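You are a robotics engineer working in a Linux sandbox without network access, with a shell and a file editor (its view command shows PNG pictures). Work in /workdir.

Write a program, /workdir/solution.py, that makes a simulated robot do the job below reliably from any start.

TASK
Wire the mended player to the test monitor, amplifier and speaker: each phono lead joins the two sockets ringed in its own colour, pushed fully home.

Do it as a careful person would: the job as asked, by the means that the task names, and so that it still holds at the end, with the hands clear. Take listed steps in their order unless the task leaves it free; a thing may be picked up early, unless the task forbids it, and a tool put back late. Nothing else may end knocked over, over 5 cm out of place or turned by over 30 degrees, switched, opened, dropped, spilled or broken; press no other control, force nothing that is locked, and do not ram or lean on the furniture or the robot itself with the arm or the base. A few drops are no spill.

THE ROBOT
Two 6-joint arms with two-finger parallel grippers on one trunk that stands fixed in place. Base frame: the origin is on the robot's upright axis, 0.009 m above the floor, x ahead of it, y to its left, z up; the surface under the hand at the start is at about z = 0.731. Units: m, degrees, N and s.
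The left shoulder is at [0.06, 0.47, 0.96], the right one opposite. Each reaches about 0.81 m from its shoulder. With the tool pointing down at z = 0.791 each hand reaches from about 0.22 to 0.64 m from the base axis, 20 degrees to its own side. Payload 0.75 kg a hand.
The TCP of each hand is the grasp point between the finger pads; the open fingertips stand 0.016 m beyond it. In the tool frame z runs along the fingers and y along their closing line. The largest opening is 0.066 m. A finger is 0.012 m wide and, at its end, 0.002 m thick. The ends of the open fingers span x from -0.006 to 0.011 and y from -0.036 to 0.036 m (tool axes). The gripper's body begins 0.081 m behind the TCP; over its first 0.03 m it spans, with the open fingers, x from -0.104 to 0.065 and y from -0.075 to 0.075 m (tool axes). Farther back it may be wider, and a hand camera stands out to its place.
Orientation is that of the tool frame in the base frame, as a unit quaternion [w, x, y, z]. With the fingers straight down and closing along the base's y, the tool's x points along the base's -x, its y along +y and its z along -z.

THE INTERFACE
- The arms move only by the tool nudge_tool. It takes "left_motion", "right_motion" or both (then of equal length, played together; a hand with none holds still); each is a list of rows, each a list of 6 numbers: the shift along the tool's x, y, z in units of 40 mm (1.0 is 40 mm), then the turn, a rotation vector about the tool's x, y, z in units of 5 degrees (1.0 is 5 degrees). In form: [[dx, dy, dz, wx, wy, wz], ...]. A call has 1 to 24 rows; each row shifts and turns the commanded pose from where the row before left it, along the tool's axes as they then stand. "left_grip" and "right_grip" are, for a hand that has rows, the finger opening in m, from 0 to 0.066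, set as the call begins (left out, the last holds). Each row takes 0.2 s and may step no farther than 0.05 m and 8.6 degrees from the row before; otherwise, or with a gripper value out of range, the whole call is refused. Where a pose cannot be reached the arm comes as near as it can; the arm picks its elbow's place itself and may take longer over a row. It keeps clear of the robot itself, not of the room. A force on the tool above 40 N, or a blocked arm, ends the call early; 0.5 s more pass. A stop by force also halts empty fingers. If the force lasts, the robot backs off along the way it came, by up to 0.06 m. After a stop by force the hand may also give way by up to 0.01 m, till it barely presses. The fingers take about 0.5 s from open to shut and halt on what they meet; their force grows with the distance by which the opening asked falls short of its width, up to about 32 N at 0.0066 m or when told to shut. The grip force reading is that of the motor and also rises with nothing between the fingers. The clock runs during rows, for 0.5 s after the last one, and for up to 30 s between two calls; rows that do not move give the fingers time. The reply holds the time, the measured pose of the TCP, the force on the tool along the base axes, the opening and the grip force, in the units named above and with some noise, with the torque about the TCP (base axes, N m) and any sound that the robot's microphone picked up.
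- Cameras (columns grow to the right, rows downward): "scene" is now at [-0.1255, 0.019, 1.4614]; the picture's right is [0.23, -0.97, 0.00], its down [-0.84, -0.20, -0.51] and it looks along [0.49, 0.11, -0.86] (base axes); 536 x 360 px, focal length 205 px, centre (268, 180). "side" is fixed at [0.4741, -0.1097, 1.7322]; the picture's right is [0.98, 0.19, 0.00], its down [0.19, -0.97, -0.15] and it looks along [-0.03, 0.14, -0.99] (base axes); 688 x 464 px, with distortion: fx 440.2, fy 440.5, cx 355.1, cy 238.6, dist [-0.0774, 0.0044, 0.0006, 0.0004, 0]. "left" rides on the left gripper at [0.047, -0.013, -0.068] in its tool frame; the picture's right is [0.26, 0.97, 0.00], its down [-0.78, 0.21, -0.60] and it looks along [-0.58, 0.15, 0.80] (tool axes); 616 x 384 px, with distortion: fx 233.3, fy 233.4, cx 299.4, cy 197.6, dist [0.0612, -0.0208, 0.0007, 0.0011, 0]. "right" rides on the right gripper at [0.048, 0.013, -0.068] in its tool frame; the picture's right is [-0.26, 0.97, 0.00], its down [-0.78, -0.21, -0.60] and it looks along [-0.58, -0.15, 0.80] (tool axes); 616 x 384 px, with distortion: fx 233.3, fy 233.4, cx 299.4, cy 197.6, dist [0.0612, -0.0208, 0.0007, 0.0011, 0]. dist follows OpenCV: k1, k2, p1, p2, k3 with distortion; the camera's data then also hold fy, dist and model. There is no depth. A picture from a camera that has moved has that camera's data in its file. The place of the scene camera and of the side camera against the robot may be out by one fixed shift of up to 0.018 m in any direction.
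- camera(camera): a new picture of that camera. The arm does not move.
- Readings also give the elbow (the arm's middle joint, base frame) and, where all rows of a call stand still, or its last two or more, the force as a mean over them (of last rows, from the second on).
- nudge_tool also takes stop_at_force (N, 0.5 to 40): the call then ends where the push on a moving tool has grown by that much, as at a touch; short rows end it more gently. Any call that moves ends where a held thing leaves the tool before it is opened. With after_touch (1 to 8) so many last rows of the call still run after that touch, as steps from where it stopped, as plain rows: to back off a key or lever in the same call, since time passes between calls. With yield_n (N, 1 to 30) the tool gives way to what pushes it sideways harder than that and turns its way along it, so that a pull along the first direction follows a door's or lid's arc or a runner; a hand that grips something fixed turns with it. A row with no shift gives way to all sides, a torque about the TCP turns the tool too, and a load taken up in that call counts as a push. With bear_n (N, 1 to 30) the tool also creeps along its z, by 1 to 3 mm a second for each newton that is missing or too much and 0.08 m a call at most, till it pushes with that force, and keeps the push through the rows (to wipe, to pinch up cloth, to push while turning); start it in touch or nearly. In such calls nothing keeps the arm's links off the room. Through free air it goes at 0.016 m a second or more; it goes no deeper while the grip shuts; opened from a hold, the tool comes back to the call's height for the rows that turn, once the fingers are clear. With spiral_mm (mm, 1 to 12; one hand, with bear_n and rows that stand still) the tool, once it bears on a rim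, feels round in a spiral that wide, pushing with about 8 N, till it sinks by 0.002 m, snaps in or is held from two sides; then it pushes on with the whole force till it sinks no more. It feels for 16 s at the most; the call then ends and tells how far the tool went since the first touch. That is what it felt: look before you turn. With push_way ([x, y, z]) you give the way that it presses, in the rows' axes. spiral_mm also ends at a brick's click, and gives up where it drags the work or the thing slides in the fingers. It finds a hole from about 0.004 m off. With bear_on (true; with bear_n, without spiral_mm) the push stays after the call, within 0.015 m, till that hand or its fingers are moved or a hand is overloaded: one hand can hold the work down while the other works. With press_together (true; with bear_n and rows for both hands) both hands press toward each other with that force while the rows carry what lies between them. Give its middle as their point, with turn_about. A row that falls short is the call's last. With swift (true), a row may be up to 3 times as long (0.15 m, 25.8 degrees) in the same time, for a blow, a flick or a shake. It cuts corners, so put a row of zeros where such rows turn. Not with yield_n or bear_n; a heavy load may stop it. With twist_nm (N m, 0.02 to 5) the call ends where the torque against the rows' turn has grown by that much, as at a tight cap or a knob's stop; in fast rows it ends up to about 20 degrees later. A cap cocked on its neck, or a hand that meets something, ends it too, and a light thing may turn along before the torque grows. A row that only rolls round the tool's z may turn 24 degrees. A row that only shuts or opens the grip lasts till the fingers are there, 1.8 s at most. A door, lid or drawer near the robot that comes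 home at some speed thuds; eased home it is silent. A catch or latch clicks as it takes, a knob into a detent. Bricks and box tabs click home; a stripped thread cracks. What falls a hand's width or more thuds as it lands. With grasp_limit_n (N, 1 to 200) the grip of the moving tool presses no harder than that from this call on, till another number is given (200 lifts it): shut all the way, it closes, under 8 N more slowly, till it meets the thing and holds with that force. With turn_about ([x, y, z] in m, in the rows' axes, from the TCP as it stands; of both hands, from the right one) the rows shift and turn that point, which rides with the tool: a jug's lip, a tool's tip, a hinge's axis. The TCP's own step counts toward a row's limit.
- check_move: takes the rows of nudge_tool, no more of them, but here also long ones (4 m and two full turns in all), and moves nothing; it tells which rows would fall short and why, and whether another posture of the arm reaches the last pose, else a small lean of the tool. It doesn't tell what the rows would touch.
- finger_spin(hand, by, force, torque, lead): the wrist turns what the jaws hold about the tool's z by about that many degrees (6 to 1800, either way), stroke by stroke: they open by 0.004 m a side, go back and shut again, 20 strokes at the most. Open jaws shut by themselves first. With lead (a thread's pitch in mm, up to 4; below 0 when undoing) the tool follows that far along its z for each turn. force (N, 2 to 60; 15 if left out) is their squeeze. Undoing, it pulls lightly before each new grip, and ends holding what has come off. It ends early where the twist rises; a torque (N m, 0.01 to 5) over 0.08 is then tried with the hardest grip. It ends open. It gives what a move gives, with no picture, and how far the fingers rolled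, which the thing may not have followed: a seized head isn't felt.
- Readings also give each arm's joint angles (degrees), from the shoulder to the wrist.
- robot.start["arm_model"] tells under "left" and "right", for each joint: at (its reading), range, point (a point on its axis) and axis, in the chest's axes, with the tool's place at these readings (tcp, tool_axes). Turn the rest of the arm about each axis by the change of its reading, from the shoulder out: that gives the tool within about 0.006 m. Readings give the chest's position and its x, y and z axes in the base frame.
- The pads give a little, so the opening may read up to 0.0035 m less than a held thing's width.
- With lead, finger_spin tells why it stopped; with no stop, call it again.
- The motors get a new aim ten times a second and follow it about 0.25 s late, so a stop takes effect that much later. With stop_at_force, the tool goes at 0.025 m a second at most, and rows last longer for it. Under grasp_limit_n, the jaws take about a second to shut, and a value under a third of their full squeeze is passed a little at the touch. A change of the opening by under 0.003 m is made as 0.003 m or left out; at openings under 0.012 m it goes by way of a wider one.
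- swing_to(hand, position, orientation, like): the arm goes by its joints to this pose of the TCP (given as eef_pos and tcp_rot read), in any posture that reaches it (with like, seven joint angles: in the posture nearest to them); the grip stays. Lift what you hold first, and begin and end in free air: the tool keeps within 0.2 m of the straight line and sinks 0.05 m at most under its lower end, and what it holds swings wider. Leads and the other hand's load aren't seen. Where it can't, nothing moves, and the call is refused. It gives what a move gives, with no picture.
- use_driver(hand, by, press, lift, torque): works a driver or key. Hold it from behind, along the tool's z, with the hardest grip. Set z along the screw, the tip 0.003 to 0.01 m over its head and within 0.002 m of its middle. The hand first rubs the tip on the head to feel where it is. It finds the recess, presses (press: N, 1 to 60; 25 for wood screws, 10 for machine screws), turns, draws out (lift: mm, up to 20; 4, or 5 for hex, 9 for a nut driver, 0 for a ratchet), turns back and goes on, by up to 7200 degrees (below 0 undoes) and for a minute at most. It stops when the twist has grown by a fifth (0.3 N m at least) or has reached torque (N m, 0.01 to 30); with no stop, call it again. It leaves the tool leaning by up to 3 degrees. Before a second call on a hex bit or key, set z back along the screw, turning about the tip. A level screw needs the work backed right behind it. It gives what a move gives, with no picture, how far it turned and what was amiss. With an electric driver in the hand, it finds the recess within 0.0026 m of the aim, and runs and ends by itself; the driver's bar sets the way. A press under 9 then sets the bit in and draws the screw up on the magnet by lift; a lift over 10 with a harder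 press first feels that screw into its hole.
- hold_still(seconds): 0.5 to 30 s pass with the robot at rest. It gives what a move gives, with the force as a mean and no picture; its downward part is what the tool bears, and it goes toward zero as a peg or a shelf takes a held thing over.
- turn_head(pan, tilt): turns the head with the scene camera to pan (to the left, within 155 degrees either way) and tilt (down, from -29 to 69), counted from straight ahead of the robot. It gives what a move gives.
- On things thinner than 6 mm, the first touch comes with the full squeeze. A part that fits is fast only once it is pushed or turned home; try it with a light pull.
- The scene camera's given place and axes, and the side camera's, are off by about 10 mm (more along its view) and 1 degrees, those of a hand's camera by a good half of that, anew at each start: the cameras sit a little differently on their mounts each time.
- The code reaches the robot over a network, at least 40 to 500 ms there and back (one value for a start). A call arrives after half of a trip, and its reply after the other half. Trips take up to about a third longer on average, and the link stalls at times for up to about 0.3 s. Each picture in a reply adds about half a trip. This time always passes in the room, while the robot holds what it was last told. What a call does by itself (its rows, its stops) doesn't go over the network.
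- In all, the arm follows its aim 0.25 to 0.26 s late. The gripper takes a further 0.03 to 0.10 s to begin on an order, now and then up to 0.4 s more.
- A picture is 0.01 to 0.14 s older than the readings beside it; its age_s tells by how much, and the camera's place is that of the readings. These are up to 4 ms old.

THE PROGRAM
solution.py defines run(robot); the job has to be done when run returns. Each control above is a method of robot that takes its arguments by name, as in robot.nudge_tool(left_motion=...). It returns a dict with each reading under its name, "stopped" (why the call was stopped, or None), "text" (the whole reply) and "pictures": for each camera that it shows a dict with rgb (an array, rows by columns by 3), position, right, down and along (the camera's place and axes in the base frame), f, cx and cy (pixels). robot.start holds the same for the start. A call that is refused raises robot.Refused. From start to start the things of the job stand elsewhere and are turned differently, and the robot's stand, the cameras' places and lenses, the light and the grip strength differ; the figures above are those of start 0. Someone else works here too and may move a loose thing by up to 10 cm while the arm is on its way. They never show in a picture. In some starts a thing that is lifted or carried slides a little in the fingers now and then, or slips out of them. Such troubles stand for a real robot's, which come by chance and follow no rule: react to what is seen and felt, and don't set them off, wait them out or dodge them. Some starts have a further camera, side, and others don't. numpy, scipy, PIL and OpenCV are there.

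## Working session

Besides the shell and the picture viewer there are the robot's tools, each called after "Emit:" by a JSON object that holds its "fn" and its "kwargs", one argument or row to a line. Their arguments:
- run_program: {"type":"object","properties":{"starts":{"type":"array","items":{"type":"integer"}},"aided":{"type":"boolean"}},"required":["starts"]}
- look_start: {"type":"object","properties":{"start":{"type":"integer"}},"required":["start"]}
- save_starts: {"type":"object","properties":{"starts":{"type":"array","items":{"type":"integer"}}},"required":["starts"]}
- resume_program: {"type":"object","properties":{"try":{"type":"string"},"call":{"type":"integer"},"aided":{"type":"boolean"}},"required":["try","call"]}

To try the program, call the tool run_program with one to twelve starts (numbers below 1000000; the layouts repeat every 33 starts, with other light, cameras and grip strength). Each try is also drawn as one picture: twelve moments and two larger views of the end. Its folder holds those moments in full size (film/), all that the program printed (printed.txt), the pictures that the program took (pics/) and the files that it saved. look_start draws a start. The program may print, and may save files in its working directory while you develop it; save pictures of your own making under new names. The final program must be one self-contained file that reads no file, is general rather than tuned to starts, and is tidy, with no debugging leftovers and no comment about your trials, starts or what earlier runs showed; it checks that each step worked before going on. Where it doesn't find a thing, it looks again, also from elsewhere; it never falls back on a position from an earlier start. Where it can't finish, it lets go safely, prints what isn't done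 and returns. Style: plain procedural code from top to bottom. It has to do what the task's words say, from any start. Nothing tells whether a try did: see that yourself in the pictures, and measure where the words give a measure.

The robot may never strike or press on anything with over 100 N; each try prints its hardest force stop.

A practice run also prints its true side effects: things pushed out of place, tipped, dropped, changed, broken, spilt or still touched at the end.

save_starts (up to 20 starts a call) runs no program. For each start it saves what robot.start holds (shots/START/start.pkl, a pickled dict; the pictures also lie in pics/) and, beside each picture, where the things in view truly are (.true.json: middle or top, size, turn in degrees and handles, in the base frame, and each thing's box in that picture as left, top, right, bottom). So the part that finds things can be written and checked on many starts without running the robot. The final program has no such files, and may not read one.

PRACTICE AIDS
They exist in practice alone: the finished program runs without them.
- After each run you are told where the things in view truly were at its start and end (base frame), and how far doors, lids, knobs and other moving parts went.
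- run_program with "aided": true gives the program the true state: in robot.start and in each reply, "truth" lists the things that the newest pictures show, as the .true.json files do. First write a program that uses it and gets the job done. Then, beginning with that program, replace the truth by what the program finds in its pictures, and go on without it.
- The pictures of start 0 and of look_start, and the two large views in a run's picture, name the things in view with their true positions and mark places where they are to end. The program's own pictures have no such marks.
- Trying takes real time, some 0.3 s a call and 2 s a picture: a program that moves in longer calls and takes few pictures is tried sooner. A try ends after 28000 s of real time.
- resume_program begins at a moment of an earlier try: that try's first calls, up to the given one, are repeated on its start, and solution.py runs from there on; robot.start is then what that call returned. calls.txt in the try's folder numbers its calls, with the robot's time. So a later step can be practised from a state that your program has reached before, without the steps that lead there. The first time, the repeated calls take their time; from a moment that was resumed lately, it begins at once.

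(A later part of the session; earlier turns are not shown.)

```bash
cd /workdir && cat dev/p3_plugs.py dev/p4_moves.py
```

```text
# --------------------------------------------------------------- the plugs

# A plug is given by the middle of its coloured barrel and the axis along which its pin points.
BARREL_RADIUS, BARREL_HALF, NECK_RADIUS, PIN_TIP = 0.0062, 0.012, 0.0043, 0.030
CHAMFER = 0.0006
# How far the middle of the barrel stands from the ring when the plug is home.
SEATED = 0.019
# Finger openings: for looking, for going round a plug, and the least and most that a held plug reads.
WIDE, AJAR, EMPTY, OVERFULL = 0.066, 0.028, 0.0085, 0.0135
FINGERTIP = np.array([0.004, 0, 0.016])


def finger_points(opening):
    """Corners of the two fingers in the tool frame."""
    corners = np.array([[-0.001, 0, 0.016], [0.009, 0, 0.016], [-0.001, 0.002, 0.016], [0.009, 0.002, 0.016],
                        [-0.013, 0.004, -0.015], [-0.002, 0.003, -0.015], [0.016, 0.016, -0.015],
                        [-0.025, 0.006, -0.05], [-0.025, 0.025, -0.05], [-0.013, 0.006, -0.05], [0.028, 0.03, -0.05]])
    return (corners + [0, opening / 2, 0]) * np.array([[[1, 1, 1]], [[1, -1, 1]]])


def visible(view):
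    """1 where the hand's own fingers hide nothing. The far one can't hide a plug that they hold."""
    if "visible" not in view:
        mount = ARM[view["hand"]]["mount"]
        mask = np.zeros(view["rgb"].shape[:2], np.uint8)
        mask[3:-3, 3:-3] = 1
        for finger, side in zip(pixels(view, mount, finger_points(view["opening"])), (1, -1)):
            if view["opening"] > 0.016 or side * mount[0][1] > 0.004:
                cv2.fillConvexPoly(mask, cv2.convexHull(np.int32(finger.round())), 0)
        view["visible"] = mask
    return view["visible"]


def colour_image(view, colour):
    """The strength of a colour, whether in light or shade."""
    if colour not in view:
        view[colour] = strength(view["rgb"], colour) / (cv2.GaussianBlur(view["rgb"], (0, 0), 0.7).max(2) + 0.2)
    return view[colour]


def barrel_outline(eye, centre, axis):
    """Points round the barrel's colour as seen from the eye, and the outline's direction there."""
    ahead = (eye - centre) @ axis
    outward = eye - centre - ahead * axis
    frame = np.array([unit(outward), np.cross(axis, unit(outward)), axis])
    limb = np.arccos(min(BARREL_RADIUS / length(outward), 0.9))
    points, ways = [], []
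    for end in (1, -1):
        for run in np.linspace(-0.8, 0.8, 9):
            points.append([BARREL_RADIUS * np.cos(limb), end * BARREL_RADIUS * np.sin(limb), run * BARREL_HALF])
            ways.append([0, 0, -end])
        radius, inset = (NECK_RADIUS, 0) if end * ahead > BARREL_HALF else (BARREL_RADIUS, CHAMFER)
        for angle in limb * np.linspace(-0.7, 0.7, 7):
            points.append([radius * np.cos(angle), radius * np.sin(angle), end * (BARREL_HALF - inset)])
            ways.append([-end * np.sin(angle), end * np.cos(angle), 0])
    return centre + points @ frame, ways @ frame


def fit_plug(shots, colour, centre, axis, spread, reaches=(0.003, 0.002, 0.001)):
    """Fit a barrel to its edges in (view, camera) pairs. Gives centre, axis and the share that fits.

    The spread tells how far it may shift ahead, to the left and up, and swing to the left and up."""
    frame = plug_frame(axis)

    def plug(x):
        return centre + x[:3] @ frame, unit(np.r_[1, x[3:]] @ frame)

    def misfit(x):
        return np.concatenate([
            ((pixels(view, camera, barrel_outline(camera[0], *plug(x))[0]) - found) * normals).sum(1)[usable]
            for (view, camera), (found, normals, usable) in zip(shots, edges)] + [0.5 * x / spread])

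    x = np.zeros(5)
    for reach in reaches:
        edges, in_sight = [], 0
        for view, camera in shots:
            points, ways = barrel_outline(camera[0], *plug(x))
            outline = pixels(view, camera, points)
            normals = unit(pixels(view, camera, points + 1e-4 * ways) - outline)[:, ::-1] * [1, -1]
            clear = sample(visible(view), outline + np.multiply.outer([0, 2], normals)).min(0) > 0
            found, steepness = find_edges(colour_image(view, colour).clip(-0.1, 0.3), outline, normals,
                                          max(round(reach * view["lens"][0, 0] / length(centre - camera[0])), 3))
            edges.append((find_edges(view["rgb"], found, normals, 2)[0], normals, clear & (steepness > 0.05)))
            in_sight += max(clear.sum(), 20)
        x = least_squares(misfit, x, loss="soft_l1", f_scale=0.5, x_scale="jac", max_nfev=8).x
    return *plug(x), np.sum(abs(misfit(x)[:-5]) < 0.9) / in_sight


def plug_frame(axis):
    """Rows: ahead, left and up for a plug with this axis."""
    left = unit(np.cross(UP, axis))
    return np.array([axis, left, np.cross(axis, left)])


def gap_to_devices(points):
    """Level distance from the devices, which count as reaching back without end."""
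    gaps = []
    for (x, y, yaw), width in zip(BENCH["devices"], DEVICE_WIDTH):
        local = (points - [x, y, 0]) @ about("z", yaw)
        gaps.append(np.hypot(np.maximum(-local[..., 0], 0), np.maximum(abs(local[..., 1]) - width / 2 - 0.02, 0)))
    return np.min(gaps, 0)


def mat_grid(height):
    """Points 2 mm apart over the free part of the bench, at this height above it."""
    x, y = np.mgrid[0.1:0.66:0.002, -0.6:0.6:0.002]
    return np.stack([x, y, 0 * x + BENCH["table"] + height], -1)


def leads_image(view):
    """1 where a picture shows the colour of any lead."""
    return np.float32(np.max([colour_image(view, colour) for colour in COLOURS], 0) > 0.1) * visible(view)


def behind_seated(eye, colour, point):
    """Whether a plug of this colour that is in its socket lies on the line of sight to the point."""
    seats = [socket_pose(socket) for socket in BENCH["filled"] if SOCKET_COLOUR[socket] == colour]
    return any(length(np.cross(place - SEATED * direction(yaw) - eye, unit(point - eye))) < 0.013 for place, yaw in seats)


def find_plugs(view, colours):
    """The plugs of these colours that lie on the bench in this picture."""
    camera, grid = camera_pose(view), mat_grid(BARREL_RADIUS)
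    spots = pixels(view, camera, grid)
    in_sight = sample(visible(view), spots) * (gap_to_devices(grid) > 0.004) * (unit(grid - camera[0])[..., 2] < -0.4)
    brightness = np.minimum(view["rgb"].max(2), 1)
    frames = np.array([plug_frame(direction(heading)) for heading in np.radians(np.arange(0, 360, 6))])
    probes = np.array([[0.007, 0, 0], [-0.007, 0, 0], [0, 0.01, 0], [0, -0.01, 0], [-0.016, 0, 0.002], [-0.019, 0, 0.002]])
    sides = np.array(list(itertools.product(np.linspace(-0.012, 0.009, 8), (-0.015, -0.012, 0.012, 0.015), [-0.002])))
    plugs = []
    for colour in colours:
        image = colour_image(view, colour)
        thick = cv2.GaussianBlur(cv2.erode(sample(image, spots) * in_sight, np.ones((3, 3))).clip(0, 0.4), (0, 0), 2.5)
        for spot in grid[(thick > 0.05) & (thick == cv2.dilate(thick, np.ones((7, 7))))]:
            probed = pixels(view, camera, spot + probes @ frames)
            scores = sample(image, probed[:, :4]).clip(0, 0.3) @ [1, 1, -1, -1] - sample(brightness, probed[:, 4:]).sum(1)
            centre, axis, share = fit_plug([(view, camera)], colour, spot, frames[scores.argmax(), 0],
                                           np.array([0.01, 0.01, 0.0002, 0.5, 0.005]))
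            probed = pixels(view, camera, centre + probes @ plug_frame(axis))[None]
            dark = sample(brightness, probed)[0]
            red, green, _ = sample(view["rgb"], probed)[0, 2:4].T
            if (share > 0.6 and dark[4:].sum() < 0.75 * dark[:2].sum() and any(green > 1.1 * red)
                    and sample(visible(view), probed[:, [0, 1, 4]]).all() and not behind_seated(camera[0], colour, centre)):
                beside = pixels(view, camera, centre + sides @ plug_frame(axis))[None]
                plugs.append(dict(colour=colour, centre=centre, axis=axis, doubt=length(centre - camera[0]) - 0.3 * share,
                                  crowded=min(6 * sample(leads_image(view), beside).mean(), 1)))
    return plugs


def fit_socket(shots, socket, place):
    """Fit a ring to what shows of its outline past the fingers and a plug, in (view, plug) pairs.

    Gives its place and the number of edge points that fit in the worst view."""
    yaw = socket_pose(socket)[1]
    frame = plug_frame(direction(yaw))
    turn = np.linspace(0, 2 * np.pi, 48, endpoint=False)
    circle = np.c_[0 * turn, np.cos(turn), np.sin(turn)] @ frame
    cameras, masks = [camera_pose(view) for view, _ in shots], []
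    for (view, (centre, axis)), camera in zip(shots, cameras):
        body = np.vstack([centre + run * axis + radius * circle for run, radius in (
            (-0.04, 0.003), (-BARREL_HALF, BARREL_RADIUS), (BARREL_HALF, BARREL_RADIUS), (PIN_TIP, 0.002))])
        mask = np.ones(view["rgb"].shape[:2], np.uint8)
        for shape in (pixels(view, camera, body), *pixels(view, ARM[view["hand"]]["mount"], finger_points(view["opening"]))):
            cv2.fillConvexPoly(mask, cv2.convexHull(np.int32(shape.round())), 0)
        masks.append(cv2.erode(mask, np.ones((5, 5))))

    def outline(x, view, camera, more=0.0):
        return pixels(view, camera, place + x[:3] @ frame + (RING_RADIUS + x[3] + more) * circle)

    def misfits(x):
        return [((outline(x, view, camera) - found) * normals).sum(1)[usable]
                for (view, _), camera, (found, normals, usable) in zip(shots, cameras, edges)]

    x = np.zeros(4)
    for reach in (6, 4, 3):
        edges = []
        for (view, _), camera, mask in zip(shots, cameras, masks):
            points = outline(x, view, camera)
            normals = unit(outline(x, view, camera, 0.001) - points)
            found, steepness = find_edges(colour_image(view, SOCKET_COLOUR[socket]).clip(-0.1, 0.4), points, normals, reach)
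            edges.append((find_edges(strength(view["rgb"], SOCKET_COLOUR[socket]), found, normals, 2)[0], normals,
                          (sample(mask, np.array([points, found])).min(0) > 0) & (steepness > 0.04)))
        x = least_squares(lambda x: np.concatenate(misfits(x) + [x / [0.004, 0.004, 0.002, 0.0003]]),
                          x, loss="soft_l1", f_scale=0.4, x_scale="jac", max_nfev=10).x
    return place + x[:3] @ frame, min(np.sum(abs(misfit) < 0.7) for misfit in misfits(x))


# ------------------------------------------------------- moving among things

# Corners of the gripper's body in the tool frame: bracket, finger rail, camera and motor.
GRIPPER = np.array([[x, y * side, z] for side in (-1, 0, 1) for x, y, z in (
    (-0.062, 0.022, -0.081), (-0.100, 0.022, -0.096), (-0.111, 0.022, -0.117), (-0.075, 0.022, -0.140),
    (-0.022, 0.075, -0.070), (0.028, 0.075, -0.070), (-0.022, 0.075, -0.100), (0.028, 0.075, -0.100),
    (-0.026, 0.058, -0.070), (0.030, 0.058, -0.070), (0.003, 0.075, -0.070), (0.003, 0.075, -0.100),
    (-0.035, 0.040, -0.070), (0.035, 0.040, -0.070), (-0.035, 0.040, -0.100), (0.035, 0.040, -0.100),
    (0.047, 0.022, -0.060), (0.066, 0.022, -0.076), (0.060, 0.022, -0.095),
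    (-0.030, 0.030, -0.140), (0.030, 0.030, -0.140), (-0.035, 0.035, -0.180), (0.035, 0.035, -0.180))])
PLATE = (np.array([-0.1, 0, 0.803]), 0.0, np.array([0.29, 0.8, 0.031]))


def gap(points):
    """Distance from the devices, the plugs already in them and the robot's own plate."""
    boxes = [PLATE] + [([x, y, BENCH["table"]] + 0.1 * direction(yaw), yaw, [0.1, width / 2, height])
                       for (x, y, yaw), width, height in zip(BENCH["devices"], DEVICE_WIDTH, DEVICE_HEIGHT)]
    for socket in BENCH["filled"]:
        place, yaw = socket_pose(socket)
        boxes.append((place - 0.025 * direction(yaw), yaw, [0.025, 0.006, 0.006]))
    beyond = np.array([abs((points - middle) @ about("z", yaw)) - half for middle, yaw, half in boxes])
    return np.min(length(np.maximum(beyond, 0)) + np.minimum(beyond.max(-1), 0), 0)


def clearances(hand, joints, opening):
    """How far points of the arm stay from everything; the fingers alone may reach down to the mat."""
    elbow, wrist, tcp, axes = chain(hand, joints)
    in_tool = np.vstack([GRIPPER, *finger_points(opening), ARM[hand]["pin"]])
    points = tcp[..., None, :] + in_tool @ np.swapaxes(axes, -1, -2)
    above = points[..., 2] - BENCH["table"] + 0.02 * (np.arange(len(in_tool)) >= len(GRIPPER))
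    forearm = gap(np.linspace(wrist, elbow, 8, axis=-2)) - 0.04
    return np.concatenate([np.minimum(gap(points), above), forearm], -1)


def moved(hand, joints, tcp, axes):
    """The joint angles near these that put the tool at this pose."""
    for _ in range(8):
        now_tcp, now_axes = forward(hand, joints)
        step = joint_step(hand, joints, tcp - now_tcp, to_rotvec(axes @ now_axes.T))
        joints = np.clip(joints + step / max(1, 4 * abs(step).max()), JOINT_MIN, JOINT_MAX)
    return joints


def glide(hand, start, goal):
    """Joint angles that take the TCP along a straight line; the forearm rolls while the wrist is bent."""
    ends = forward(hand, np.array([start, goal]))[0]
    count = 2 + int(max(length(ends[1] - ends[0]) / 0.025, abs(goal - start).max() / 0.1))
    path, line = np.linspace(start, goal, count), np.linspace(*ends, count)
    progress = np.cumsum(np.r_[0, np.clip(abs(path[1:, 4] + path[:-1, 4]), 0.1, 0.6) ** 2])
    path += np.outer((progress / progress[-1] - np.linspace(0, 1, count)) * (goal - start)[3], [0, 0, 0, 1, 0, -1])
    for _ in range(5):
        tcp = forward(hand, path[:, None] + 1e-5 * np.eye(4, 6) * [1, 1, 1, 0, 0, 0])[0]
        slopes = (tcp[:, :3] - tcp[:, 3:]) / 1e-5
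        path[:, :3] += np.linalg.solve(slopes @ np.swapaxes(slopes, 1, 2) + 0.002 * np.eye(3),
                                       slopes @ (line - tcp[:, 3])[..., None])[..., 0]
        path = np.clip(path, np.minimum(JOINT_MIN, start), np.maximum(JOINT_MAX, start))
    return path


def route(hand, start, goal, opening):
    """A path between two postures, no higher and no farther back than it needs to be."""
    wanted = clearances(hand, np.array([start, goal]), opening).min(0).clip(max=0.035)
    tried = []
    for rise, back in ((0, 0), (0.04, 0), (0.04, 0.04), (0.08, 0), (0.08, 0.07), (0.14, 0), (0.14, 0.1), (0.22, 0.06)):
        stops = [start, goal]
        if rise:
            for joints in (start, goal):
                tcp, axes = forward(hand, joints)
                via = [max(tcp[0] - back, min(tcp[0], 0.28)), tcp[1], max(tcp[2], BENCH["table"] + 0.05 + rise)]
                stops.insert(-1, moved(hand, joints, np.array(via), axes))
        path = np.vstack([glide(hand, a, b)[1:] for a, b in zip(stops, stops[1:])])
        tried.append((np.max((wanted - clearances(hand, path, opening)) / wanted.clip(0.005)), path))
        if tried[-1][0] < 0.3:
            break
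    if min(t[0] for t in tried) > 0.3: DEBUG("route", hand, [round(t[0], 2) for t in tried], np.degrees(goal).round())
    return min(tried, key=lambda entry: entry[0])[1]


def travel(robot, hand, goal, grip=None):
    """Go to this posture and come to rest there, starting afresh if a move is cut short."""
    arm = ARM[hand]
    for _ in range(3):
        path = route(hand, true_joints(hand), goal, max(arm["opening"], grip or 0))
        if drive(robot, hand, path - arm["errors"][:6], grip, pause=7):
            if abs(true_joints(hand) - goal).max() > 0.1: DEBUG("off posture", np.degrees(true_joints(hand)), np.degrees(goal))
            return True
        if arm["opening"] < EMPTY:
            break
    return False


def reaches(hand, tcp, axes, opening):
    """The free postures for this pose, each with a cost for being cramped, near a limit or straight-wristed."""
    found = []
    for joints in postures(hand, tcp, axes):
        room = clearances(hand, joints, opening).min()
        margin = np.minimum(joints - JOINT_MIN, JOINT_MAX - joints).min()
        if room > 0.004:
            found.append((np.maximum(1 - np.array([room / 0.015, margin / 0.3, abs(joints[4]) / 0.35]), 0) @ [3, 1.5, 2],
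                          joints))
    return found


def swing(start, goal):
    """A cost for the way between two postures, higher if it passes through a straight wrist."""
    change = goal - start
    return 0.1 * (length(change) + abs(change[3] + change[5])) + 0.5 * (start[4] * goal[4] < 0)


def go_to(robot, hand, poses, grip=None):
    """Travel to the easiest of these poses, favouring the first. False if none can be reached."""
    options = [(cost + swing(true_joints(hand), joints) + 0.2 * rank, joints)
               for rank, (tcp, axes) in enumerate(poses)
               for cost, joints in reaches(hand, np.array(tcp), axes, grip or ARM[hand]["opening"])]
    return bool(options) and travel(robot, hand, min(options, key=lambda option: option[0])[1], grip)


def park(robot, hand):
    if BENCH["at work"] == hand:
        go_to(robot, hand, [([0.29, 0.4 * SIDE[hand], z], tool_axes(0, 15)) for z in (1.02, 1.06, 1.1)], WIDE)
        BENCH["at work"] = None


def take_turn(robot, hand):
    """Only one arm works over the bench at a time."""
    if BENCH["at work"] not in (hand, None):
        park(robot, BENCH["at work"])
    BENCH["at work"] = hand


def step_to(robot, hand, tcp, axes, gain=1.0, stride=0.006):
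    """A short straight move by what the tool is still off this pose."""
    joints = true_joints(hand)
    (now_tcp, now_axes), (model_tcp, model_axes) = tool_pose(hand), forward(hand, joints)
    change = moved(hand, joints, model_tcp + tcp - now_tcp, axes @ now_axes.T @ model_axes) - joints
    count = 1 + int(length(tcp - now_tcp) / stride)
    return drive(robot, hand, ARM[hand]["aim"] + gain * np.outer(np.arange(1, count + 1) / count, change), pause=2)


def settle(robot, hand, tcp, axes, tolerance, rounds=6):
    """Creep up to a pose till the TCP is within the tolerance."""
    for _ in range(rounds):
        off = length(tcp - tool_pose(hand)[0])
        if off < tolerance:
            return True
        step_to(robot, hand, tcp, axes, max(0.5, 1 - 0.001 / off))
    return False
```

```bash
cd /workdir && cat dev/p5_plan.py dev/p6_handling.py
```

```text
# ---------------------------------------------------------------- planning

# Leans of the fingers (degrees) with which a plug can be pushed in, and what each costs.
PUSH_LEANS = {35: 0.0, 43: 0.15, 27: 0.25}
# What it costs to lay a plug down elsewhere first.
DETOUR = 2.9
# The picks and pushes that have failed; others are favoured over them.
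FAILED = {"picks": [], "pushes": []}


def heading_of(axis):
    return np.arctan2(axis[1], axis[0])


def grip_pose(plug, lean, turn, roll):
    """The tool's pose round a lying plug, with the lowest corner of the fingers just off the mat."""
    centre, heading = plug["centre"] - 0.0025 * plug["axis"], heading_of(plug["axis"]) + np.radians(turn)
    axes = tool_axes(heading, lean, roll)
    lowest = ((finger_points(AJAR)[:, :4] - FINGERTIP) @ axes[2]).min()
    down = tool_axes(heading, 0, roll)[:, 2]
    return centre + (BARREL_RADIUS - 0.001 + lowest) * down - axes @ FINGERTIP, axes


def push_options(socket):
    """The ways to stand at a socket with its plug pushed home."""
    place, yaw = socket_pose(socket)
    options = []
    for hand, lean, roll in itertools.product(HANDS, PUSH_LEANS, (0, -12, 12, -24, 24)):
        axes = tool_axes(yaw, lean, roll)
        for cost, joints in reaches(hand, place - 0.016 * direction(yaw) - axes @ FINGERTIP, axes, AJAR):
            cost += PUSH_LEANS[lean] + abs(roll) / 40 + 0.4 * FAILED["pushes"].count((socket, hand, lean))
            options.append(dict(socket=socket, hand=hand, lean=lean, roll=roll, joints=joints, cost=cost))
    return options


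def failed_grips(plug):
    return [grip for centre, grip in FAILED["picks"] if length(centre - plug["centre"]) < 0.02]


def pick_options(plug, grips):
    """The ways to take a lying plug. Fingers that come askew turn it into line as they shut."""
    options = []
    for hand, lean, turn, roll in grips:
        skew = abs((turn + 90) % 180 - 90)
        for cost, joints in reaches(hand, *grip_pose(plug, lean, turn, roll), AJAR):
            cost += (skew / 35) ** 2 + abs(roll) / 12 + failed_grips(plug).count((hand, turn))
            options.append(dict(plug=plug, hand=hand, lean=lean, turn=turn, roll=roll, joints=joints,
                                opening=AJAR + 0.014 * (skew / 55) ** 2, cost=cost))
    return options


def direct_jobs(plug, pushes, turns=(0, -15, 15, -30, 30)):
    """The ways to take a plug straight to a socket, as (cost, pick, push)."""
    pushes = [push for push in pushes if SOCKET_COLOUR[push["socket"]] == plug["colour"]]
    grips = dict.fromkeys((push["hand"], push["lean"], turn, 0) for push in pushes for turn in turns)
    return [(pick["cost"] + push["cost"] + swing(pick["joints"], push["joints"]), pick, push)
            for pick in pick_options(plug, grips) for push in pushes
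            if (pick["hand"], pick["lean"]) == (push["hand"], push["lean"])]


def covering(plug, plugs, centre, axis):
    """How many other lying plugs this one and its cord would come to cover from a new place."""
    bends = [centre + 0.02 * axis, centre - 0.09 * axis, plug["centre"] - 0.12 * plug["axis"]]
    cord = np.linspace(bends[:2], bends[1:], 20).reshape(-1, 3)
    return sum(np.clip(2 - length((cord - other["centre"])[:, :2]).min() / 0.022, 0, 1)
               for other in plugs if other is not plug)


def cheapest(options):
    return min(options, key=lambda option: option[0], default=None)


def pushes_for(plug, plugs, pushes):
    """The pushes that suit a plug, each made dearer by the trouble that it leaves to the lead's other end."""
    pushes = [push for push in pushes if SOCKET_COLOUR[push["socket"]] == plug["colour"]]
    others = [job for twin in plugs if twin is not plug for job in direct_jobs(twin, pushes)]
    left = [min([DETOUR + 0.5] + [cost for cost, _, other in others if other["socket"] != push["socket"]]) for push in pushes]
    return [dict(push, cost=push["cost"] + trouble - min(left)) for push, trouble in zip(pushes, left)]


def free_spot(picks, plugs, pushes):
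    """Where to lay a plug so that it can be taken straight to a socket, as (cost, pick, spot)."""
    plug, (x, y, yaw) = picks[0]["plug"], BENCH["devices"][1]
    ends = [socket_pose(socket)[0] for socket in BENCH["filled"] if SOCKET_COLOUR[socket] == plug["colour"]]
    clutter = BENCH["clutter"][length(BENCH["clutter"] - plug["centre"]) > 0.025]
    spots = []
    for out, along in itertools.product(np.arange(0.09, 0.24, 0.02), np.arange(-0.42, 0.24, 0.02)):
        centre = [x, y, BENCH["table"] + BARREL_RADIUS] + about("z", yaw) @ [-out, along, 0]
        room = np.min(length(clutter - centre), initial=0.035)
        if centre[0] > 0.25 and all(length(centre - end) < 0.33 for end in ends):
            for heading in np.radians(np.arange(-90, 91, 30)):
                cost = (5 * (1 - room / 0.035) + 3 * length(centre - plug["centre"])
                        + 0.25 * abs(wrap(heading - heading_of(plug["axis"])))
                        + 2 * covering(plug, plugs, centre, direction(heading)))
                spots.append((cost, dict(colour=plug["colour"], centre=centre, axis=direction(heading))))
    best = (np.inf, None, None)
    for cost, spot in sorted(spots, key=lambda entry: entry[0]):
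        if cost + 0.6 + min(pick["cost"] for pick in picks) > best[0]:
            break
        onward = cheapest(direct_jobs(spot, pushes, turns=[0]))
        if onward and onward[0] < DETOUR:
            for pick in picks:
                for lay in pick_options(spot, [(pick["hand"], pick["lean"], 180 * (pick["turn"] > 90), 0)]):
                    total = cost + 1.5 * onward[0] + pick["cost"] + lay["cost"] + 2 * swing(pick["joints"], lay["joints"])
                    best = cheapest([best, (total, pick, lay)])
    return best


def open_pushes():
    return [push for socket in range(len(SOCKET_COLOUR)) if socket not in BENCH["filled"] for push in push_options(socket)]


def choose_job(plugs):
    """The next pick and where it leads: a push, or a better place to lie. Plugs near the devices go first."""
    ranked, all_pushes = [], open_pushes()
    for plug in plugs:
        pushes = pushes_for(plug, plugs, all_pushes)
        covers = {push["socket"]: 2 * covering(plug, plugs, socket_pose(push["socket"])[0], direction(0)) for push in pushes}
        grips = itertools.product(HANDS, (43, 30, 15, 0, -20),
                                  np.add.outer([0, 180], [0, -20, 20, -40, 40, -55, 55]).ravel(), (0, -10, 10))
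        picks = sorted(pick_options(plug, grips), key=lambda pick: pick["cost"])
        if not picks or not pushes:
            continue
        job = cheapest([(cost + covers[push["socket"]], pick, push) for cost, pick, push in direct_jobs(plug, pushes)
                        if cost < DETOUR + picks[0]["cost"]])
        urge = 8 * gap_to_devices(plug["centre"]) + 2 * plug["crowded"] + 1.5 * len(failed_grips(plug))
        ranked.append((urge + (covers[job[2]["socket"]] if job else 0.3), job, picks, pushes))
    for _, job, picks, pushes in sorted(ranked, key=lambda entry: entry[0]):
        if not job:
            varied = {(pick["hand"], pick["lean"], pick["turn"] > 90, pick["joints"][4] > 0): pick for pick in picks[::-1]}
            job = free_spot([pick for pick in varied.values() if pick["cost"] < picks[0]["cost"] + 1.5], plugs, pushes)
        if job[1]:
            return job[1:]
    return None, None


# ---------------------------------------------------- picking up and laying down

def way_out(hand, joints, opening):
    """The free way up from a low posture: straight up if there is room, else aslant."""
    tcp, axes = forward(hand, joints)
    ways = np.array([[x, 0, 0.045] for x in (0, -0.015, 0.015, -0.035, 0.035, 0.06)])
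    return max(ways, key=lambda way: min(0.012, clearances(
        hand, np.linspace(joints, moved(hand, joints, tcp + way, axes), 5)[1:], opening).min()))


def look_at_plug(robot, hand, plug, within):
    """Measure a lying plug afresh from close by. False if it is no longer about where it was."""
    view = take_picture(robot, hand)
    guess = min(find_plugs(view, [plug["colour"]]), key=lambda found: length(found["centre"] - plug["centre"]), default=plug)
    if length(guess["centre"] - plug["centre"]) > within:
        guess = plug
    centre, axis, share = fit_plug([(view, camera_pose(view))], plug["colour"], guess["centre"], guess["axis"],
                                   np.array([0.01, 0.01, 0.001, 0.3, 0.03]), (0.004, 0.003, 0.002, 0.001))
    DEBUG(" look", guess is plug, (centre - plug["centre"]) * 1000, (centre[2] - BENCH["table"]) * 1000, (axis - plug["axis"]) * 57, share, guess.get("crowded"))
    if share < 0.4 or axis @ plug["axis"] < 0.95:
        return False
    plug.update(centre=centre, axis=axis)
    return True


def in_room(view, held):
    """A held plug's centre and axis in the base frame when this picture was taken."""
    tcp, axes = corrected(view["hand"], ARM[view["hand"]]["errors"], view["joints"], view["tcp"], view["axes"])
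    return tcp + axes @ held[0], axes @ held[1]


def measure_held(view, colour, held):
    """The centre and axis, in the tool frame, of the plug between the fingers, and how well they fit."""
    mount, fits = ARM[view["hand"]]["mount"], []
    for ahead, up, pitch in ((0, 0, 0), (0.005, 0, 0), (-0.005, 0, 0), (0, 0, 0.3), (0, 0, -0.3), (0, 0.003, 0), (0, -0.003, 0)):
        frame = plug_frame(held[1])
        fits.append(fit_plug([(view, mount)], colour, held[0] + [ahead, 0, up] @ frame, direction(0, pitch) @ frame,
                             np.array([0.001, 0.0005, 0.001, 0.01, 0.05])))
        if fits[0][2] > 0.7:
            break
    centre, axis, share = max(fits, key=lambda fit: fit[2] + 0.15 * (fit is fits[0]))
    DEBUG(" held", centre * 1000, (centre - held[0]) * 1000, (axis - held[1]) * 57, share, len(fits))
    return (centre, axis), share


def well_held(held, lean):
    """Whether a plug sits in the fingers squarely enough to be pushed in."""
    axes = tool_axes(0, lean)
    ahead, _, up = axes @ (held[0] - FINGERTIP)
    return -0.006 < ahead < 0.011 and -0.001 < up < 0.008 and (axes @ held[1])[0] > np.cos(np.radians(11))


def let_go(robot, hand, opening=AJAR):
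    drive(robot, hand, [], opening, pause=2)
    tcp, axes = tool_pose(hand)
    step_to(robot, hand, tcp + way_out(hand, true_joints(hand), opening), axes, stride=0.012)


def pick_up(robot, pick):
    """Take a lying plug by its barrel and lift it. Gives how it is held, or None."""
    hand, plug = pick["hand"], pick["plug"]

    def pose():
        return grip_pose(plug, pick["lean"], pick["turn"], pick["roll"])

    take_turn(robot, hand)
    out = way_out(hand, pick["joints"], pick["opening"])
    tcp, axes = pose()
    if not travel(robot, hand, moved(hand, pick["joints"], tcp + out, axes), pick["opening"]):
        return None
    for within, share, tolerance in ((0.025, 0.4, 0.003), (0.008, 0, 0.0015)):
        if not look_at_plug(robot, hand, plug, within):
            return None
        tcp, axes = pose()
        settle(robot, hand, tcp + share * out, axes, tolerance)
    if look_at_plug(robot, hand, plug, 0):
        drive(robot, hand, [], 0.0, pause=2)
    DEBUG(" shut", ARM[hand]["opening"] * 1000, ARM[hand]["force"], (tool_pose(hand)[0] - pose()[0]) * 1000)
    if not EMPTY < ARM[hand]["opening"] < OVERFULL:
        return let_go(robot, hand, pick["opening"])
    tcp, axes = tool_pose(hand)
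    along = tool_axes(0, pick["lean"])[0] * np.sign(np.cos(np.radians(pick["turn"])))
    held = (plug["centre"] - tcp) @ axes * [1, 0, 1], along
    step_to(robot, hand, tcp + out, axes, stride=0.012)
    if ARM[hand]["opening"] < EMPTY:
        return None
    return measure_held(take_picture(robot, hand), plug["colour"], held)[0]


def lay_down(robot, lay):
    hand = lay["hand"]
    tcp, axes = grip_pose(lay["plug"], lay["lean"], lay["turn"], lay["roll"])
    travel(robot, hand, moved(hand, lay["joints"], tcp + way_out(hand, lay["joints"], AJAR), axes))
    if length(tool_pose(hand)[0] - tcp) < 0.1:
        settle(robot, hand, tcp + 0.002 * UP, axes, 0.002)
    let_go(robot, hand)


# -------------------------------------------------------------- plugging in

def push_pose(push, place, held, short):
    """The tool's pose with the held plug in line with the socket, the barrel's middle this far from the ring."""
    way = direction(socket_pose(push["socket"])[1])
    axes = tool_axes(heading_of(way), push["lean"], push["roll"])
    axes = from_rotvec(np.cross(axes @ held[1], way)) @ axes
    return place - short * way - axes @ held[0], axes


def push_home(robot, hand, home, way):
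    """Push straight toward this place of the TCP till the plug snaps in, then ease off. True if it snapped.

    The soft arm would sag under a plain push, so travel that fails to happen is turned into
    the joint deflections that give a force along the way alone."""
    arm, stride = ARM[hand], 0.002
    slopes = jacobian(hand, true_joints(hand))[:3]
    per_newton = way @ slopes / STIFFNESS
    give = way @ slopes @ per_newton
    snaps, load, asked, steps_left = arm["snaps"], 0.0, 0.0, 12
    depth = (tool_pose(hand)[0] - home) @ way
    variant = VARIANT()
    for step in range(70):
        off = tool_pose(hand)[0] - home
        gained, depth = off @ way - depth, off @ way
        ahead, *sways = (joint_step(hand, true_joints(hand), line, np.zeros(3)) for line in plug_frame(way))
        short = max(asked - gained, -load * give) if depth > SEATED - PIN_TIP - 0.002 else 0
        load += short / give
        firm = load > 25 or length(arm["force"]) > 31
        steps_left -= 4 * (arm["snaps"] > snaps) + firm
        KEEP('push', hand=hand, depth=depth + 0.011, aside=off - depth * way, way=way, est=load, snapped=arm["snaps"] > snaps, variant=variant)
        if steps_left <= 0 or depth > 0.025:
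            break
        asked = 0 if firm else stride
        aim = arm["aim"] + (asked - short) * ahead + short / give * per_newton - 0.4 * (plug_frame(way)[1:] @ off) @ sways
        if step == 0:
            arm["preload"] = STICTION * np.clip(2 * ahead, -1, 1)
        if load > (4 if variant else 20):
            sway = sways[step % 2] * (0.0007 + 0.00004 * load)
            going = drive(robot, hand, aim + np.outer([1, 1, -1, -1, 0], sway), pause=1)
        else:
            going = drive(robot, hand, [aim], pause=1, lead=0)
        if not going:
            return arm["snaps"] > snaps
    DEBUG(" pushed v%d" % variant, step, depth * 1000, load, arm["force"], arm["snaps"] > snaps)
    arm["preload"] = np.zeros(6)
    drive(robot, hand, np.linspace(arm["aim"], arm["joints"], 4), pause=2, lead=0)
    return arm["snaps"] > snaps


def line_up(robot, push, held):
    """Bring the pin just in front of its socket. Gives the socket's place (or None) and how the plug is held."""
    hand, socket = push["hand"], push["socket"]
    colour, place, shots = SOCKET_COLOUR[socket], socket_pose(socket)[0], []
    for raised in (True, False):
        tcp, axes = push_pose(push, place, held, PIN_TIP + 0.011)
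        if raised:
            aside = 0.022 * SIDE[hand] * axes[:, 1] - 0.06 * np.cross(axes[:, 1], axes @ held[1]) - 0.008 * axes @ held[1]
            if not travel(robot, hand, moved(hand, push["joints"], tcp + aside, axes)):
                return None, held
        else:
            settle(robot, hand, tcp, axes, 0.002)
        view = take_picture(robot, hand)
        now_held, share = measure_held(view, colour, held)
        ends = [pixels(view, ARM[hand]["mount"], centre + np.outer([-1, 1], BARREL_HALF * axis)) for centre, axis in (held, now_held)]
        if share > 0.4 and length(ends[1] - ends[0]).max() > 2.5:
            held = now_held
            DEBUG(" SLID")
        if ARM[hand]["opening"] < EMPTY or not well_held(held, push["lean"]):
            return None, held
        rings = [ring_position(ring) for ring in find_rings(view) if ring["colour"] == colour]
        shots.append((view, in_room(view, held)))
        place, support = max((fit_socket(shots, socket, guess) for guess in [place] + rings if length(guess - place) < 0.04),
                             key=lambda fit: min(fit[1], 25))
        DEBUG(" ring", (place - socket_pose(socket)[0]) * 1000, support, len(rings))
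        if raised and support < 12:
            return None, held
    settle(robot, hand, *push_pose(push, place, held, PIN_TIP + 0.006), 0.0012)
    return place, held


def look_at_socket(robot, hand, socket):
    """The plug that stands in a socket, as its centre and axis, or None. Notes where the device now is."""
    view, (place, yaw) = take_picture(robot, hand), socket_pose(socket)
    way = direction(yaw)
    fits = [fit_plug([(view, camera_pose(view))], SOCKET_COLOUR[socket], place + (run - SEATED) * way, way,
                     np.array([0.005, 0.005, 0.001, 0.05, 0.03])) for run in (0, -0.005, 0.005)]
    centre, axis, share = max(fits, key=lambda fit: fit[2])
    place, support = max((fit_socket([(view, (centre, axis))], socket, guess) for guess in (place, centre + SEATED * way)),
                         key=lambda fit: fit[1])
    DEBUG(" socket", socket, (place - socket_pose(socket)[0]) * 1000, support, "plug", plug_frame(way) @ (centre - place) * 1000, (axis - way) * 57, share, SEAT(socket))
    if support >= 12:
        BENCH["devices"][SOCKET_DEVICE[socket], :2] += (place - socket_pose(socket)[0])[:2]
    return (centre, axis) if share > 0.4 and length(centre + SEATED * way - place) < 0.012 else None


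def press_in(robot, push, centre, axis):
    """Take a plug that stands proud of its socket by the neck and push on the barrel's shoulder."""
    hand, (place, yaw) = push["hand"], socket_pose(push["socket"])
    along = tool_axes(0, push["lean"])[0]
    held = FINGERTIP + [BARREL_HALF + 0.0055, 0, 0.003] @ tool_axes(0, push["lean"]), along
    settle(robot, hand, *push_pose(push, centre - 0.017 * axis, held, -0.017), 0.0012)
    drive(robot, hand, [], 0.0, pause=2)
    DEBUG(" neck", ARM[hand]["opening"] * 1000); take_picture(robot, hand)
    snapped = push_home(robot, hand, push_pose(push, place, held, SEATED)[0], direction(yaw))
    take_picture(robot, hand)
    let_go(robot, hand)
    return snapped


def plug_in(robot, push, held):
    """Push the held plug into its socket and let go. False if it didn't go in and is still held, or was lost."""
    hand, socket = push["hand"], push["socket"]
    way = direction(socket_pose(socket)[1])
    for _ in range(3):
        place, held = line_up(robot, push, held)
        if place is None:
            return False
        snapped = push_home(robot, hand, push_pose(push, place, held, SEATED)[0], way)
        view = take_picture(robot, hand)
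        held = measure_held(view, SOCKET_COLOUR[socket], held)[0]
        centre, axis = in_room(view, held)
        depth, *aside = plug_frame(way) @ (centre + PIN_TIP * axis - place)
        DEBUG(" tip", depth * 1000, np.array(aside) * 1000, SEAT(socket))
        BENCH["devices"][SOCKET_DEVICE[socket], :2] += (place - socket_pose(socket)[0] + max(depth - PIN_TIP + SEATED, 0) * way)[:2]
        if snapped or (depth > 0.004 and axis @ way > 0.97):
            break
        tcp, axes = tool_pose(hand)
        step_to(robot, hand, tcp - 0.02 * way, axes)
    else:
        return False
    let_go(robot, hand)
    for _ in range(2):
        standing = look_at_socket(robot, hand, socket)
        if snapped or not standing:
            break
        snapped = press_in(robot, push, *standing)
    if snapped or standing:
        BENCH["filled"][socket] = snapped
    return True
```

```bash
cd /workdir && cat dev/p7_task.py dev/debug.py; cat dev/brief.sh dev/part.sh dev/mk.sh; ls dev tmp runs
```

```text
# ------------------------------------------------------------------ the job

def look_from(robot, hand, poses):
    """A picture from one of these poses, as a list that is empty if none can be reached."""
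    return [take_picture(robot, hand)] if go_to(robot, hand, poses, WIDE) else []


def facing(socket, turn, lean, back, up):
    """Poses that look at a socket from a little way off."""
    place, yaw = socket_pose(socket)
    heading = yaw + np.radians(turn)
    return [(place - (back + more) * direction(heading) + (up + more) * UP, tool_axes(heading, lean)) for more in (0, 0.02, 0.04)]


def survey(robot):
    """Find the sockets, and calibrate the cameras and the arms on them."""
    for hand in HANDS:
        take_reading(hand, robot.start)
        restart_command(hand)
        arm, picture = ARM[hand], robot.start["pictures"][hand]
        mount = (picture["position"] - arm["tcp"]) @ arm["axes"], arm["axes"].T @ picture_axes(picture)
        arm.update(given_mount=mount, mount=mount, errors=np.zeros(12), pin=FINGERTIP, snaps=0)
    # Till they have been seen, the devices are taken to stand as near as they can.
    BENCH.update({"devices": np.c_[np.full(4, 0.42), DEVICE_PLACE, np.zeros(4)], "height": 0.78, "table": 0.74,
                  "filled": {}, "at work": None})
    views = {hand: [] for hand in HANDS}
    for hand in sorted(HANDS, key=lambda hand: abs(ARM[hand]["tcp"][1])):
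        for y, heading, lean in ((0.16, -60, 10), (0.13, 0, 38), (0.30, 0, 36)):
            axes = tool_axes(np.radians(heading * SIDE[hand]), lean)
            views[hand] += look_from(robot, hand, [([0.3, y * SIDE[hand], 0.94], axes)])
        fit_mount(hand, views[hand])
    rings = [ring for hand in HANDS for view in views[hand] for ring in find_rings(view)]
    guess_bench(rings)
    calibrate(rings, 0.08)
    calibrate(rings, 0.04)
    for hand, sockets in (("left", (0, 1, 2)), ("right", (7, 6, 5))):
        take_turn(robot, hand)
        for socket, (turn, *stand) in zip(sockets, ((0, 45, 0.1, 0.07), (0, 35, 0.08, 0.07), (-45, 30, 0.13, 0.09))):
            views[hand] += look_from(robot, hand, facing(socket, turn * SIDE[hand], *stand))
        for poses in over_mat(hand)[:2]:
            views[hand] += look_from(robot, hand, poses)
        fit_mount(hand, views[hand])
    calibrate([ring for hand in HANDS for view in views[hand] for ring in find_rings(view)], 0.04)
    for h in HANDS: DEBUG(h, len(views[h]), ARM[h]['errors'] * np.repeat([57.3, 57.3, 1000, 57.3], 3), (ARM[h]['mount'][0] - ARM[h]['given_mount'][0]) * 1000)


def over_mat(hand):
    """Viewpoints over the mat, each with a few heights to choose from."""
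    x = (BENCH["devices"][1, 0] + 0.2) / 2
    return [[([x, y * SIDE[hand], z], tool_axes(np.radians(heading * SIDE[hand]), lean)) for z in (0.89, 0.92, 0.95)]
            for y, heading, lean in ((0.1, -90, 0), (0.24, -90, 0), (0.05, 0, -10), (0.2, 0, -10), (0.38, -90, 0))]


def scan(robot):
    """Look over the mat from one place after another till every loose plug has been seen."""
    wanted = collections.Counter(colour for socket, colour in enumerate(SOCKET_COLOUR) if socket not in BENCH["filled"])
    first, second = sorted(HANDS, key=lambda hand: hand != BENCH["at work"])
    grid, clutter, sightings, plugs = mat_grid(0.003)[::2, ::2], False, [], []
    for hand, viewpoints in ((first, slice(2)), (second, slice(2)), (second, slice(2, None)), (first, slice(2, None))):
        take_turn(robot, hand)
        for view in (view for poses in over_mat(hand)[viewpoints] for view in look_from(robot, hand, poses)):
            camera = camera_pose(view)
            sightings += find_plugs(view, wanted)
            clutter |= (sample(leads_image(view), pixels(view, camera, grid)) > 0.5) & (unit(grid - camera[0])[..., 2] < -0.4)
        plugs = []
        for plug in sorted(sightings, key=lambda plug: plug["doubt"]):
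            alike = [other for other in plugs if other["colour"] == plug["colour"]]
            if len(alike) < wanted[plug["colour"]] and all(length(plug["centre"] - other["centre"]) > 0.014 for other in alike):
                plugs.append(plug)
        if len(plugs) == wanted.total():
            break
    BENCH["clutter"] = grid[clutter & (gap_to_devices(grid) > 0.01)]
    DEBUG("scan", len(plugs), "of", wanted.total(), " ".join("%s(%.0f,%.0f,%.0f%s)" % (p["colour"][0], *p["centre"][:2] * 1000, heading_of(p["axis"]) * 57.3, " c%.1f" % p["crowded"] if p["crowded"] > 0.05 else "") for p in plugs))
    return plugs


def describe(o): return "%s %s/%s/%s c%.1f q%s" % (o["hand"], o["lean"], o.get("turn"), o["roll"], o["cost"], np.degrees(o["joints"]).round().astype(int)), o.get("socket") if "socket" in o else (o["plug"]["colour"], (o["plug"]["centre"][:2] * 1000).round().tolist(), round(heading_of(o["plug"]["axis"]) * 57.3))


def do_job(robot, plugs, pick, target):
    """Take a plug to its socket, or to a better place to lie. One that won't go in is laid down again."""
    hand, plug = pick["hand"], pick["plug"]
    DEBUG("=====", *describe(pick), "->", *describe(target))
    held = pick_up(robot, pick)
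    if not held:
        FAILED["picks"].append((plug["centre"], (hand, pick["turn"])))
        DEBUG("FAILED pick")
        return
    ARM[hand]["pin"] = held[0] + PIN_TIP * held[1]
    if "socket" not in target:
        lay_down(robot, target)
    elif not plug_in(robot, target, held):
        FAILED["pushes"].append((target["socket"], hand, target["lean"]))
        DEBUG("FAILED push")
        if ARM[hand]["opening"] > EMPTY:
            lay_down(robot, free_spot([dict(pick, joints=true_joints(hand))], plugs, open_pushes())[2] or pick)
    ARM[hand]["pin"] = FINGERTIP


def run(robot):
    survey(robot)
    for _ in range(20):
        if len(BENCH["filled"]) == len(SOCKET_COLOUR):
            break
        plugs = scan(robot)
        pick, target = choose_job(plugs)
        if not pick:
            break
        do_job(robot, plugs, pick, target)
    park(robot, BENCH["at work"])
    DEBUG("RESULT", BENCH["filled"])


# ---- dev-only logging
import time as _tm, pickle as _pk, traceback as _tb
np.set_printoptions(precision=1, suppress=True, linewidth=200)
LOG = []; TRUTH = {}; NCALL = [0]
def DEBUG(*a): print('[%d]' % NCALL[0], *[round(float(x), 3) if isinstance(x, (float, np.floating)) else x for x in a])
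def KEEP(kind, **k):
    import copy
    LOG.append(dict(kind=kind, call=NCALL[0], arm=copy.deepcopy(ARM), bench=copy.deepcopy({a: b for a, b in BENCH.items() if a not in ('clutter',)}), truth=TRUTH.get('all'), **k))
_V = [0]
def VARIANT():
    _V[0] += 1; return (_V[0] + int(BENCH['height'] * 1e5)) % 2
def SEAT(socket):
    T = TRUTH.get('all') or []
    d = [t for t in T if DEVICE_NAMES[SOCKET_DEVICE[socket]] in t['name']]
    if not d: return ''
    F = plug_frame(direction(np.radians(d[0]['yaw'] + 90)))
    P = [((np.array(t['centre']) - d[0]['centre']) @ F.T - [-[.1014, .105, .105, .1045][SOCKET_DEVICE[socket]], SOCKET_OFFSET[socket], 0.036 - d[0]['size'][2] / 2], t['tilt']) for t in T if t['name'] == SOCKET_COLOUR[socket] + ' phono plug']
    if not P: return ''
    p = min(P, key=lambda p: length(p[0]))
    return 'TRUE %s tilt %d' % (p[0] * 1000, p[1])
class _R:
    def __init__(s, r): s._r = r; s.start = r.start; s.Refused = r.Refused
    def __getattr__(s, n):
        f = getattr(s._r, n)
        def g(**k):
            r = f(**k); NCALL[0] += 1
            if n == 'camera':
                TRUTH['all'] = r.get('truth'); TRUTH['raw'] = r['pictures'][k['camera']]['rgb']
            else:
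                extra = [l for l in r['text'].split('\n') if l and not l.startswith(('left_', 'right_', 'chest', 'head', 't:', 'left joints allow', 'right joints allow', 'stops so far'))]
                if r.get('stopped') or extra: DEBUG('  !!', r.get('stopped'), extra)
            return r
        return g
_tp = take_picture
def take_picture(robot, hand):
    v = _tp(robot, hand); v['id'] = NCALL[0]
    KEEP('view', view={k: x for k, x in v.items() if k != 'rgb'}, scale=float(v['rgb'].mean() / TRUTH['raw'].mean()))
    return v
_run = run
def run(robot):
    try: _run(_R(robot))
    except Exception: print(_tb.format_exc())
    DEBUG('cpu', _tm.process_time()); KEEP('end'); _pk.dump(LOG, open('log.pkl', 'wb')); print(' ' * 3000)
#!/bin/sh
# brief.sh RUN:START
grep -E "=====|FAILED|pushed|RESULT|Trace|Error|route|off posture|neck|SLID|!! [^N]|out of reach|cpu|thud" /workdir/runs/$(echo $1 | sed 's/:/_start/')/printed.txt | sed -E 's/ q\[[^]]*\]//g; s/ +/ /g; s/\.0([],])/\1/g' | tr -d "'" | cut -c1-${2:-130}
#!/bin/sh
# part.sh RUN:START from to [from to ...]
f=/workdir/runs/$(echo $1 | sed 's/:/_start/')/printed.txt; shift
while [ $# -gt 1 ]; do awk -F'[][]' -v a=$1 -v b=$2 '$2>=a && $2<=b' $f | sed -E 's/ +/ /g; s/\.0([],])/\1/g' | tr -d "'" | cut -c1-220; shift 2; done
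#!/bin/sh
# mk.sh -> solution.py with logging
cd /workdir; cat dev/p[0-9]*.py dev/debug.py "$@" > solution.py; python3 -c "import ast;ast.parse(open('solution.py').read())"
dev:
brief.sh
cases.py
debug.py
e1.py
e2.py
e3.py
e4.py
e5.py
layouts.py
lib0.py
load.py
mk.sh
p1_base.py
p2_vision.py
p3_plugs.py
p4_moves.py
p5_plan.py
p6_handling.py
p7_task.py
part.sh
pushes.py
show.py
vis0.py

runs:
003_start0
004_start0
004_start10
004_start19
004_start29
005_start0
005_start10
005_start19
006_start10
007_start0
007_start10
007_start19
008_start0
009_start0
009_start10
009_start19
010_start0
010_start1
010_start19
010_start9

tmp:
B0.pkl
B10.pkl
B19.pkl
C0.pkl
C10.pkl
C19.pkl
V0.pkl
V10.pkl
V19.pkl
a.png
cal.py
cal2.py
cal3.py
cal4.py
cal5.py
cal6.py
col.py
fing.py
fr.py
fr2.py
fz.py
grip.py
k.py
mont.py
ov.py
pl1.py
pl2.py
pl3.py
plate.py
plot.py
q.py
scene0.png
scene1.png
scene2.png
side0.png
side1.png
side2.png
t1.py
t10.py
t11.py
t12.py
t13.py
t2.py
t3.py
t4.py
t5.py
t6.py
t7.py
t8.py
t9.py
```

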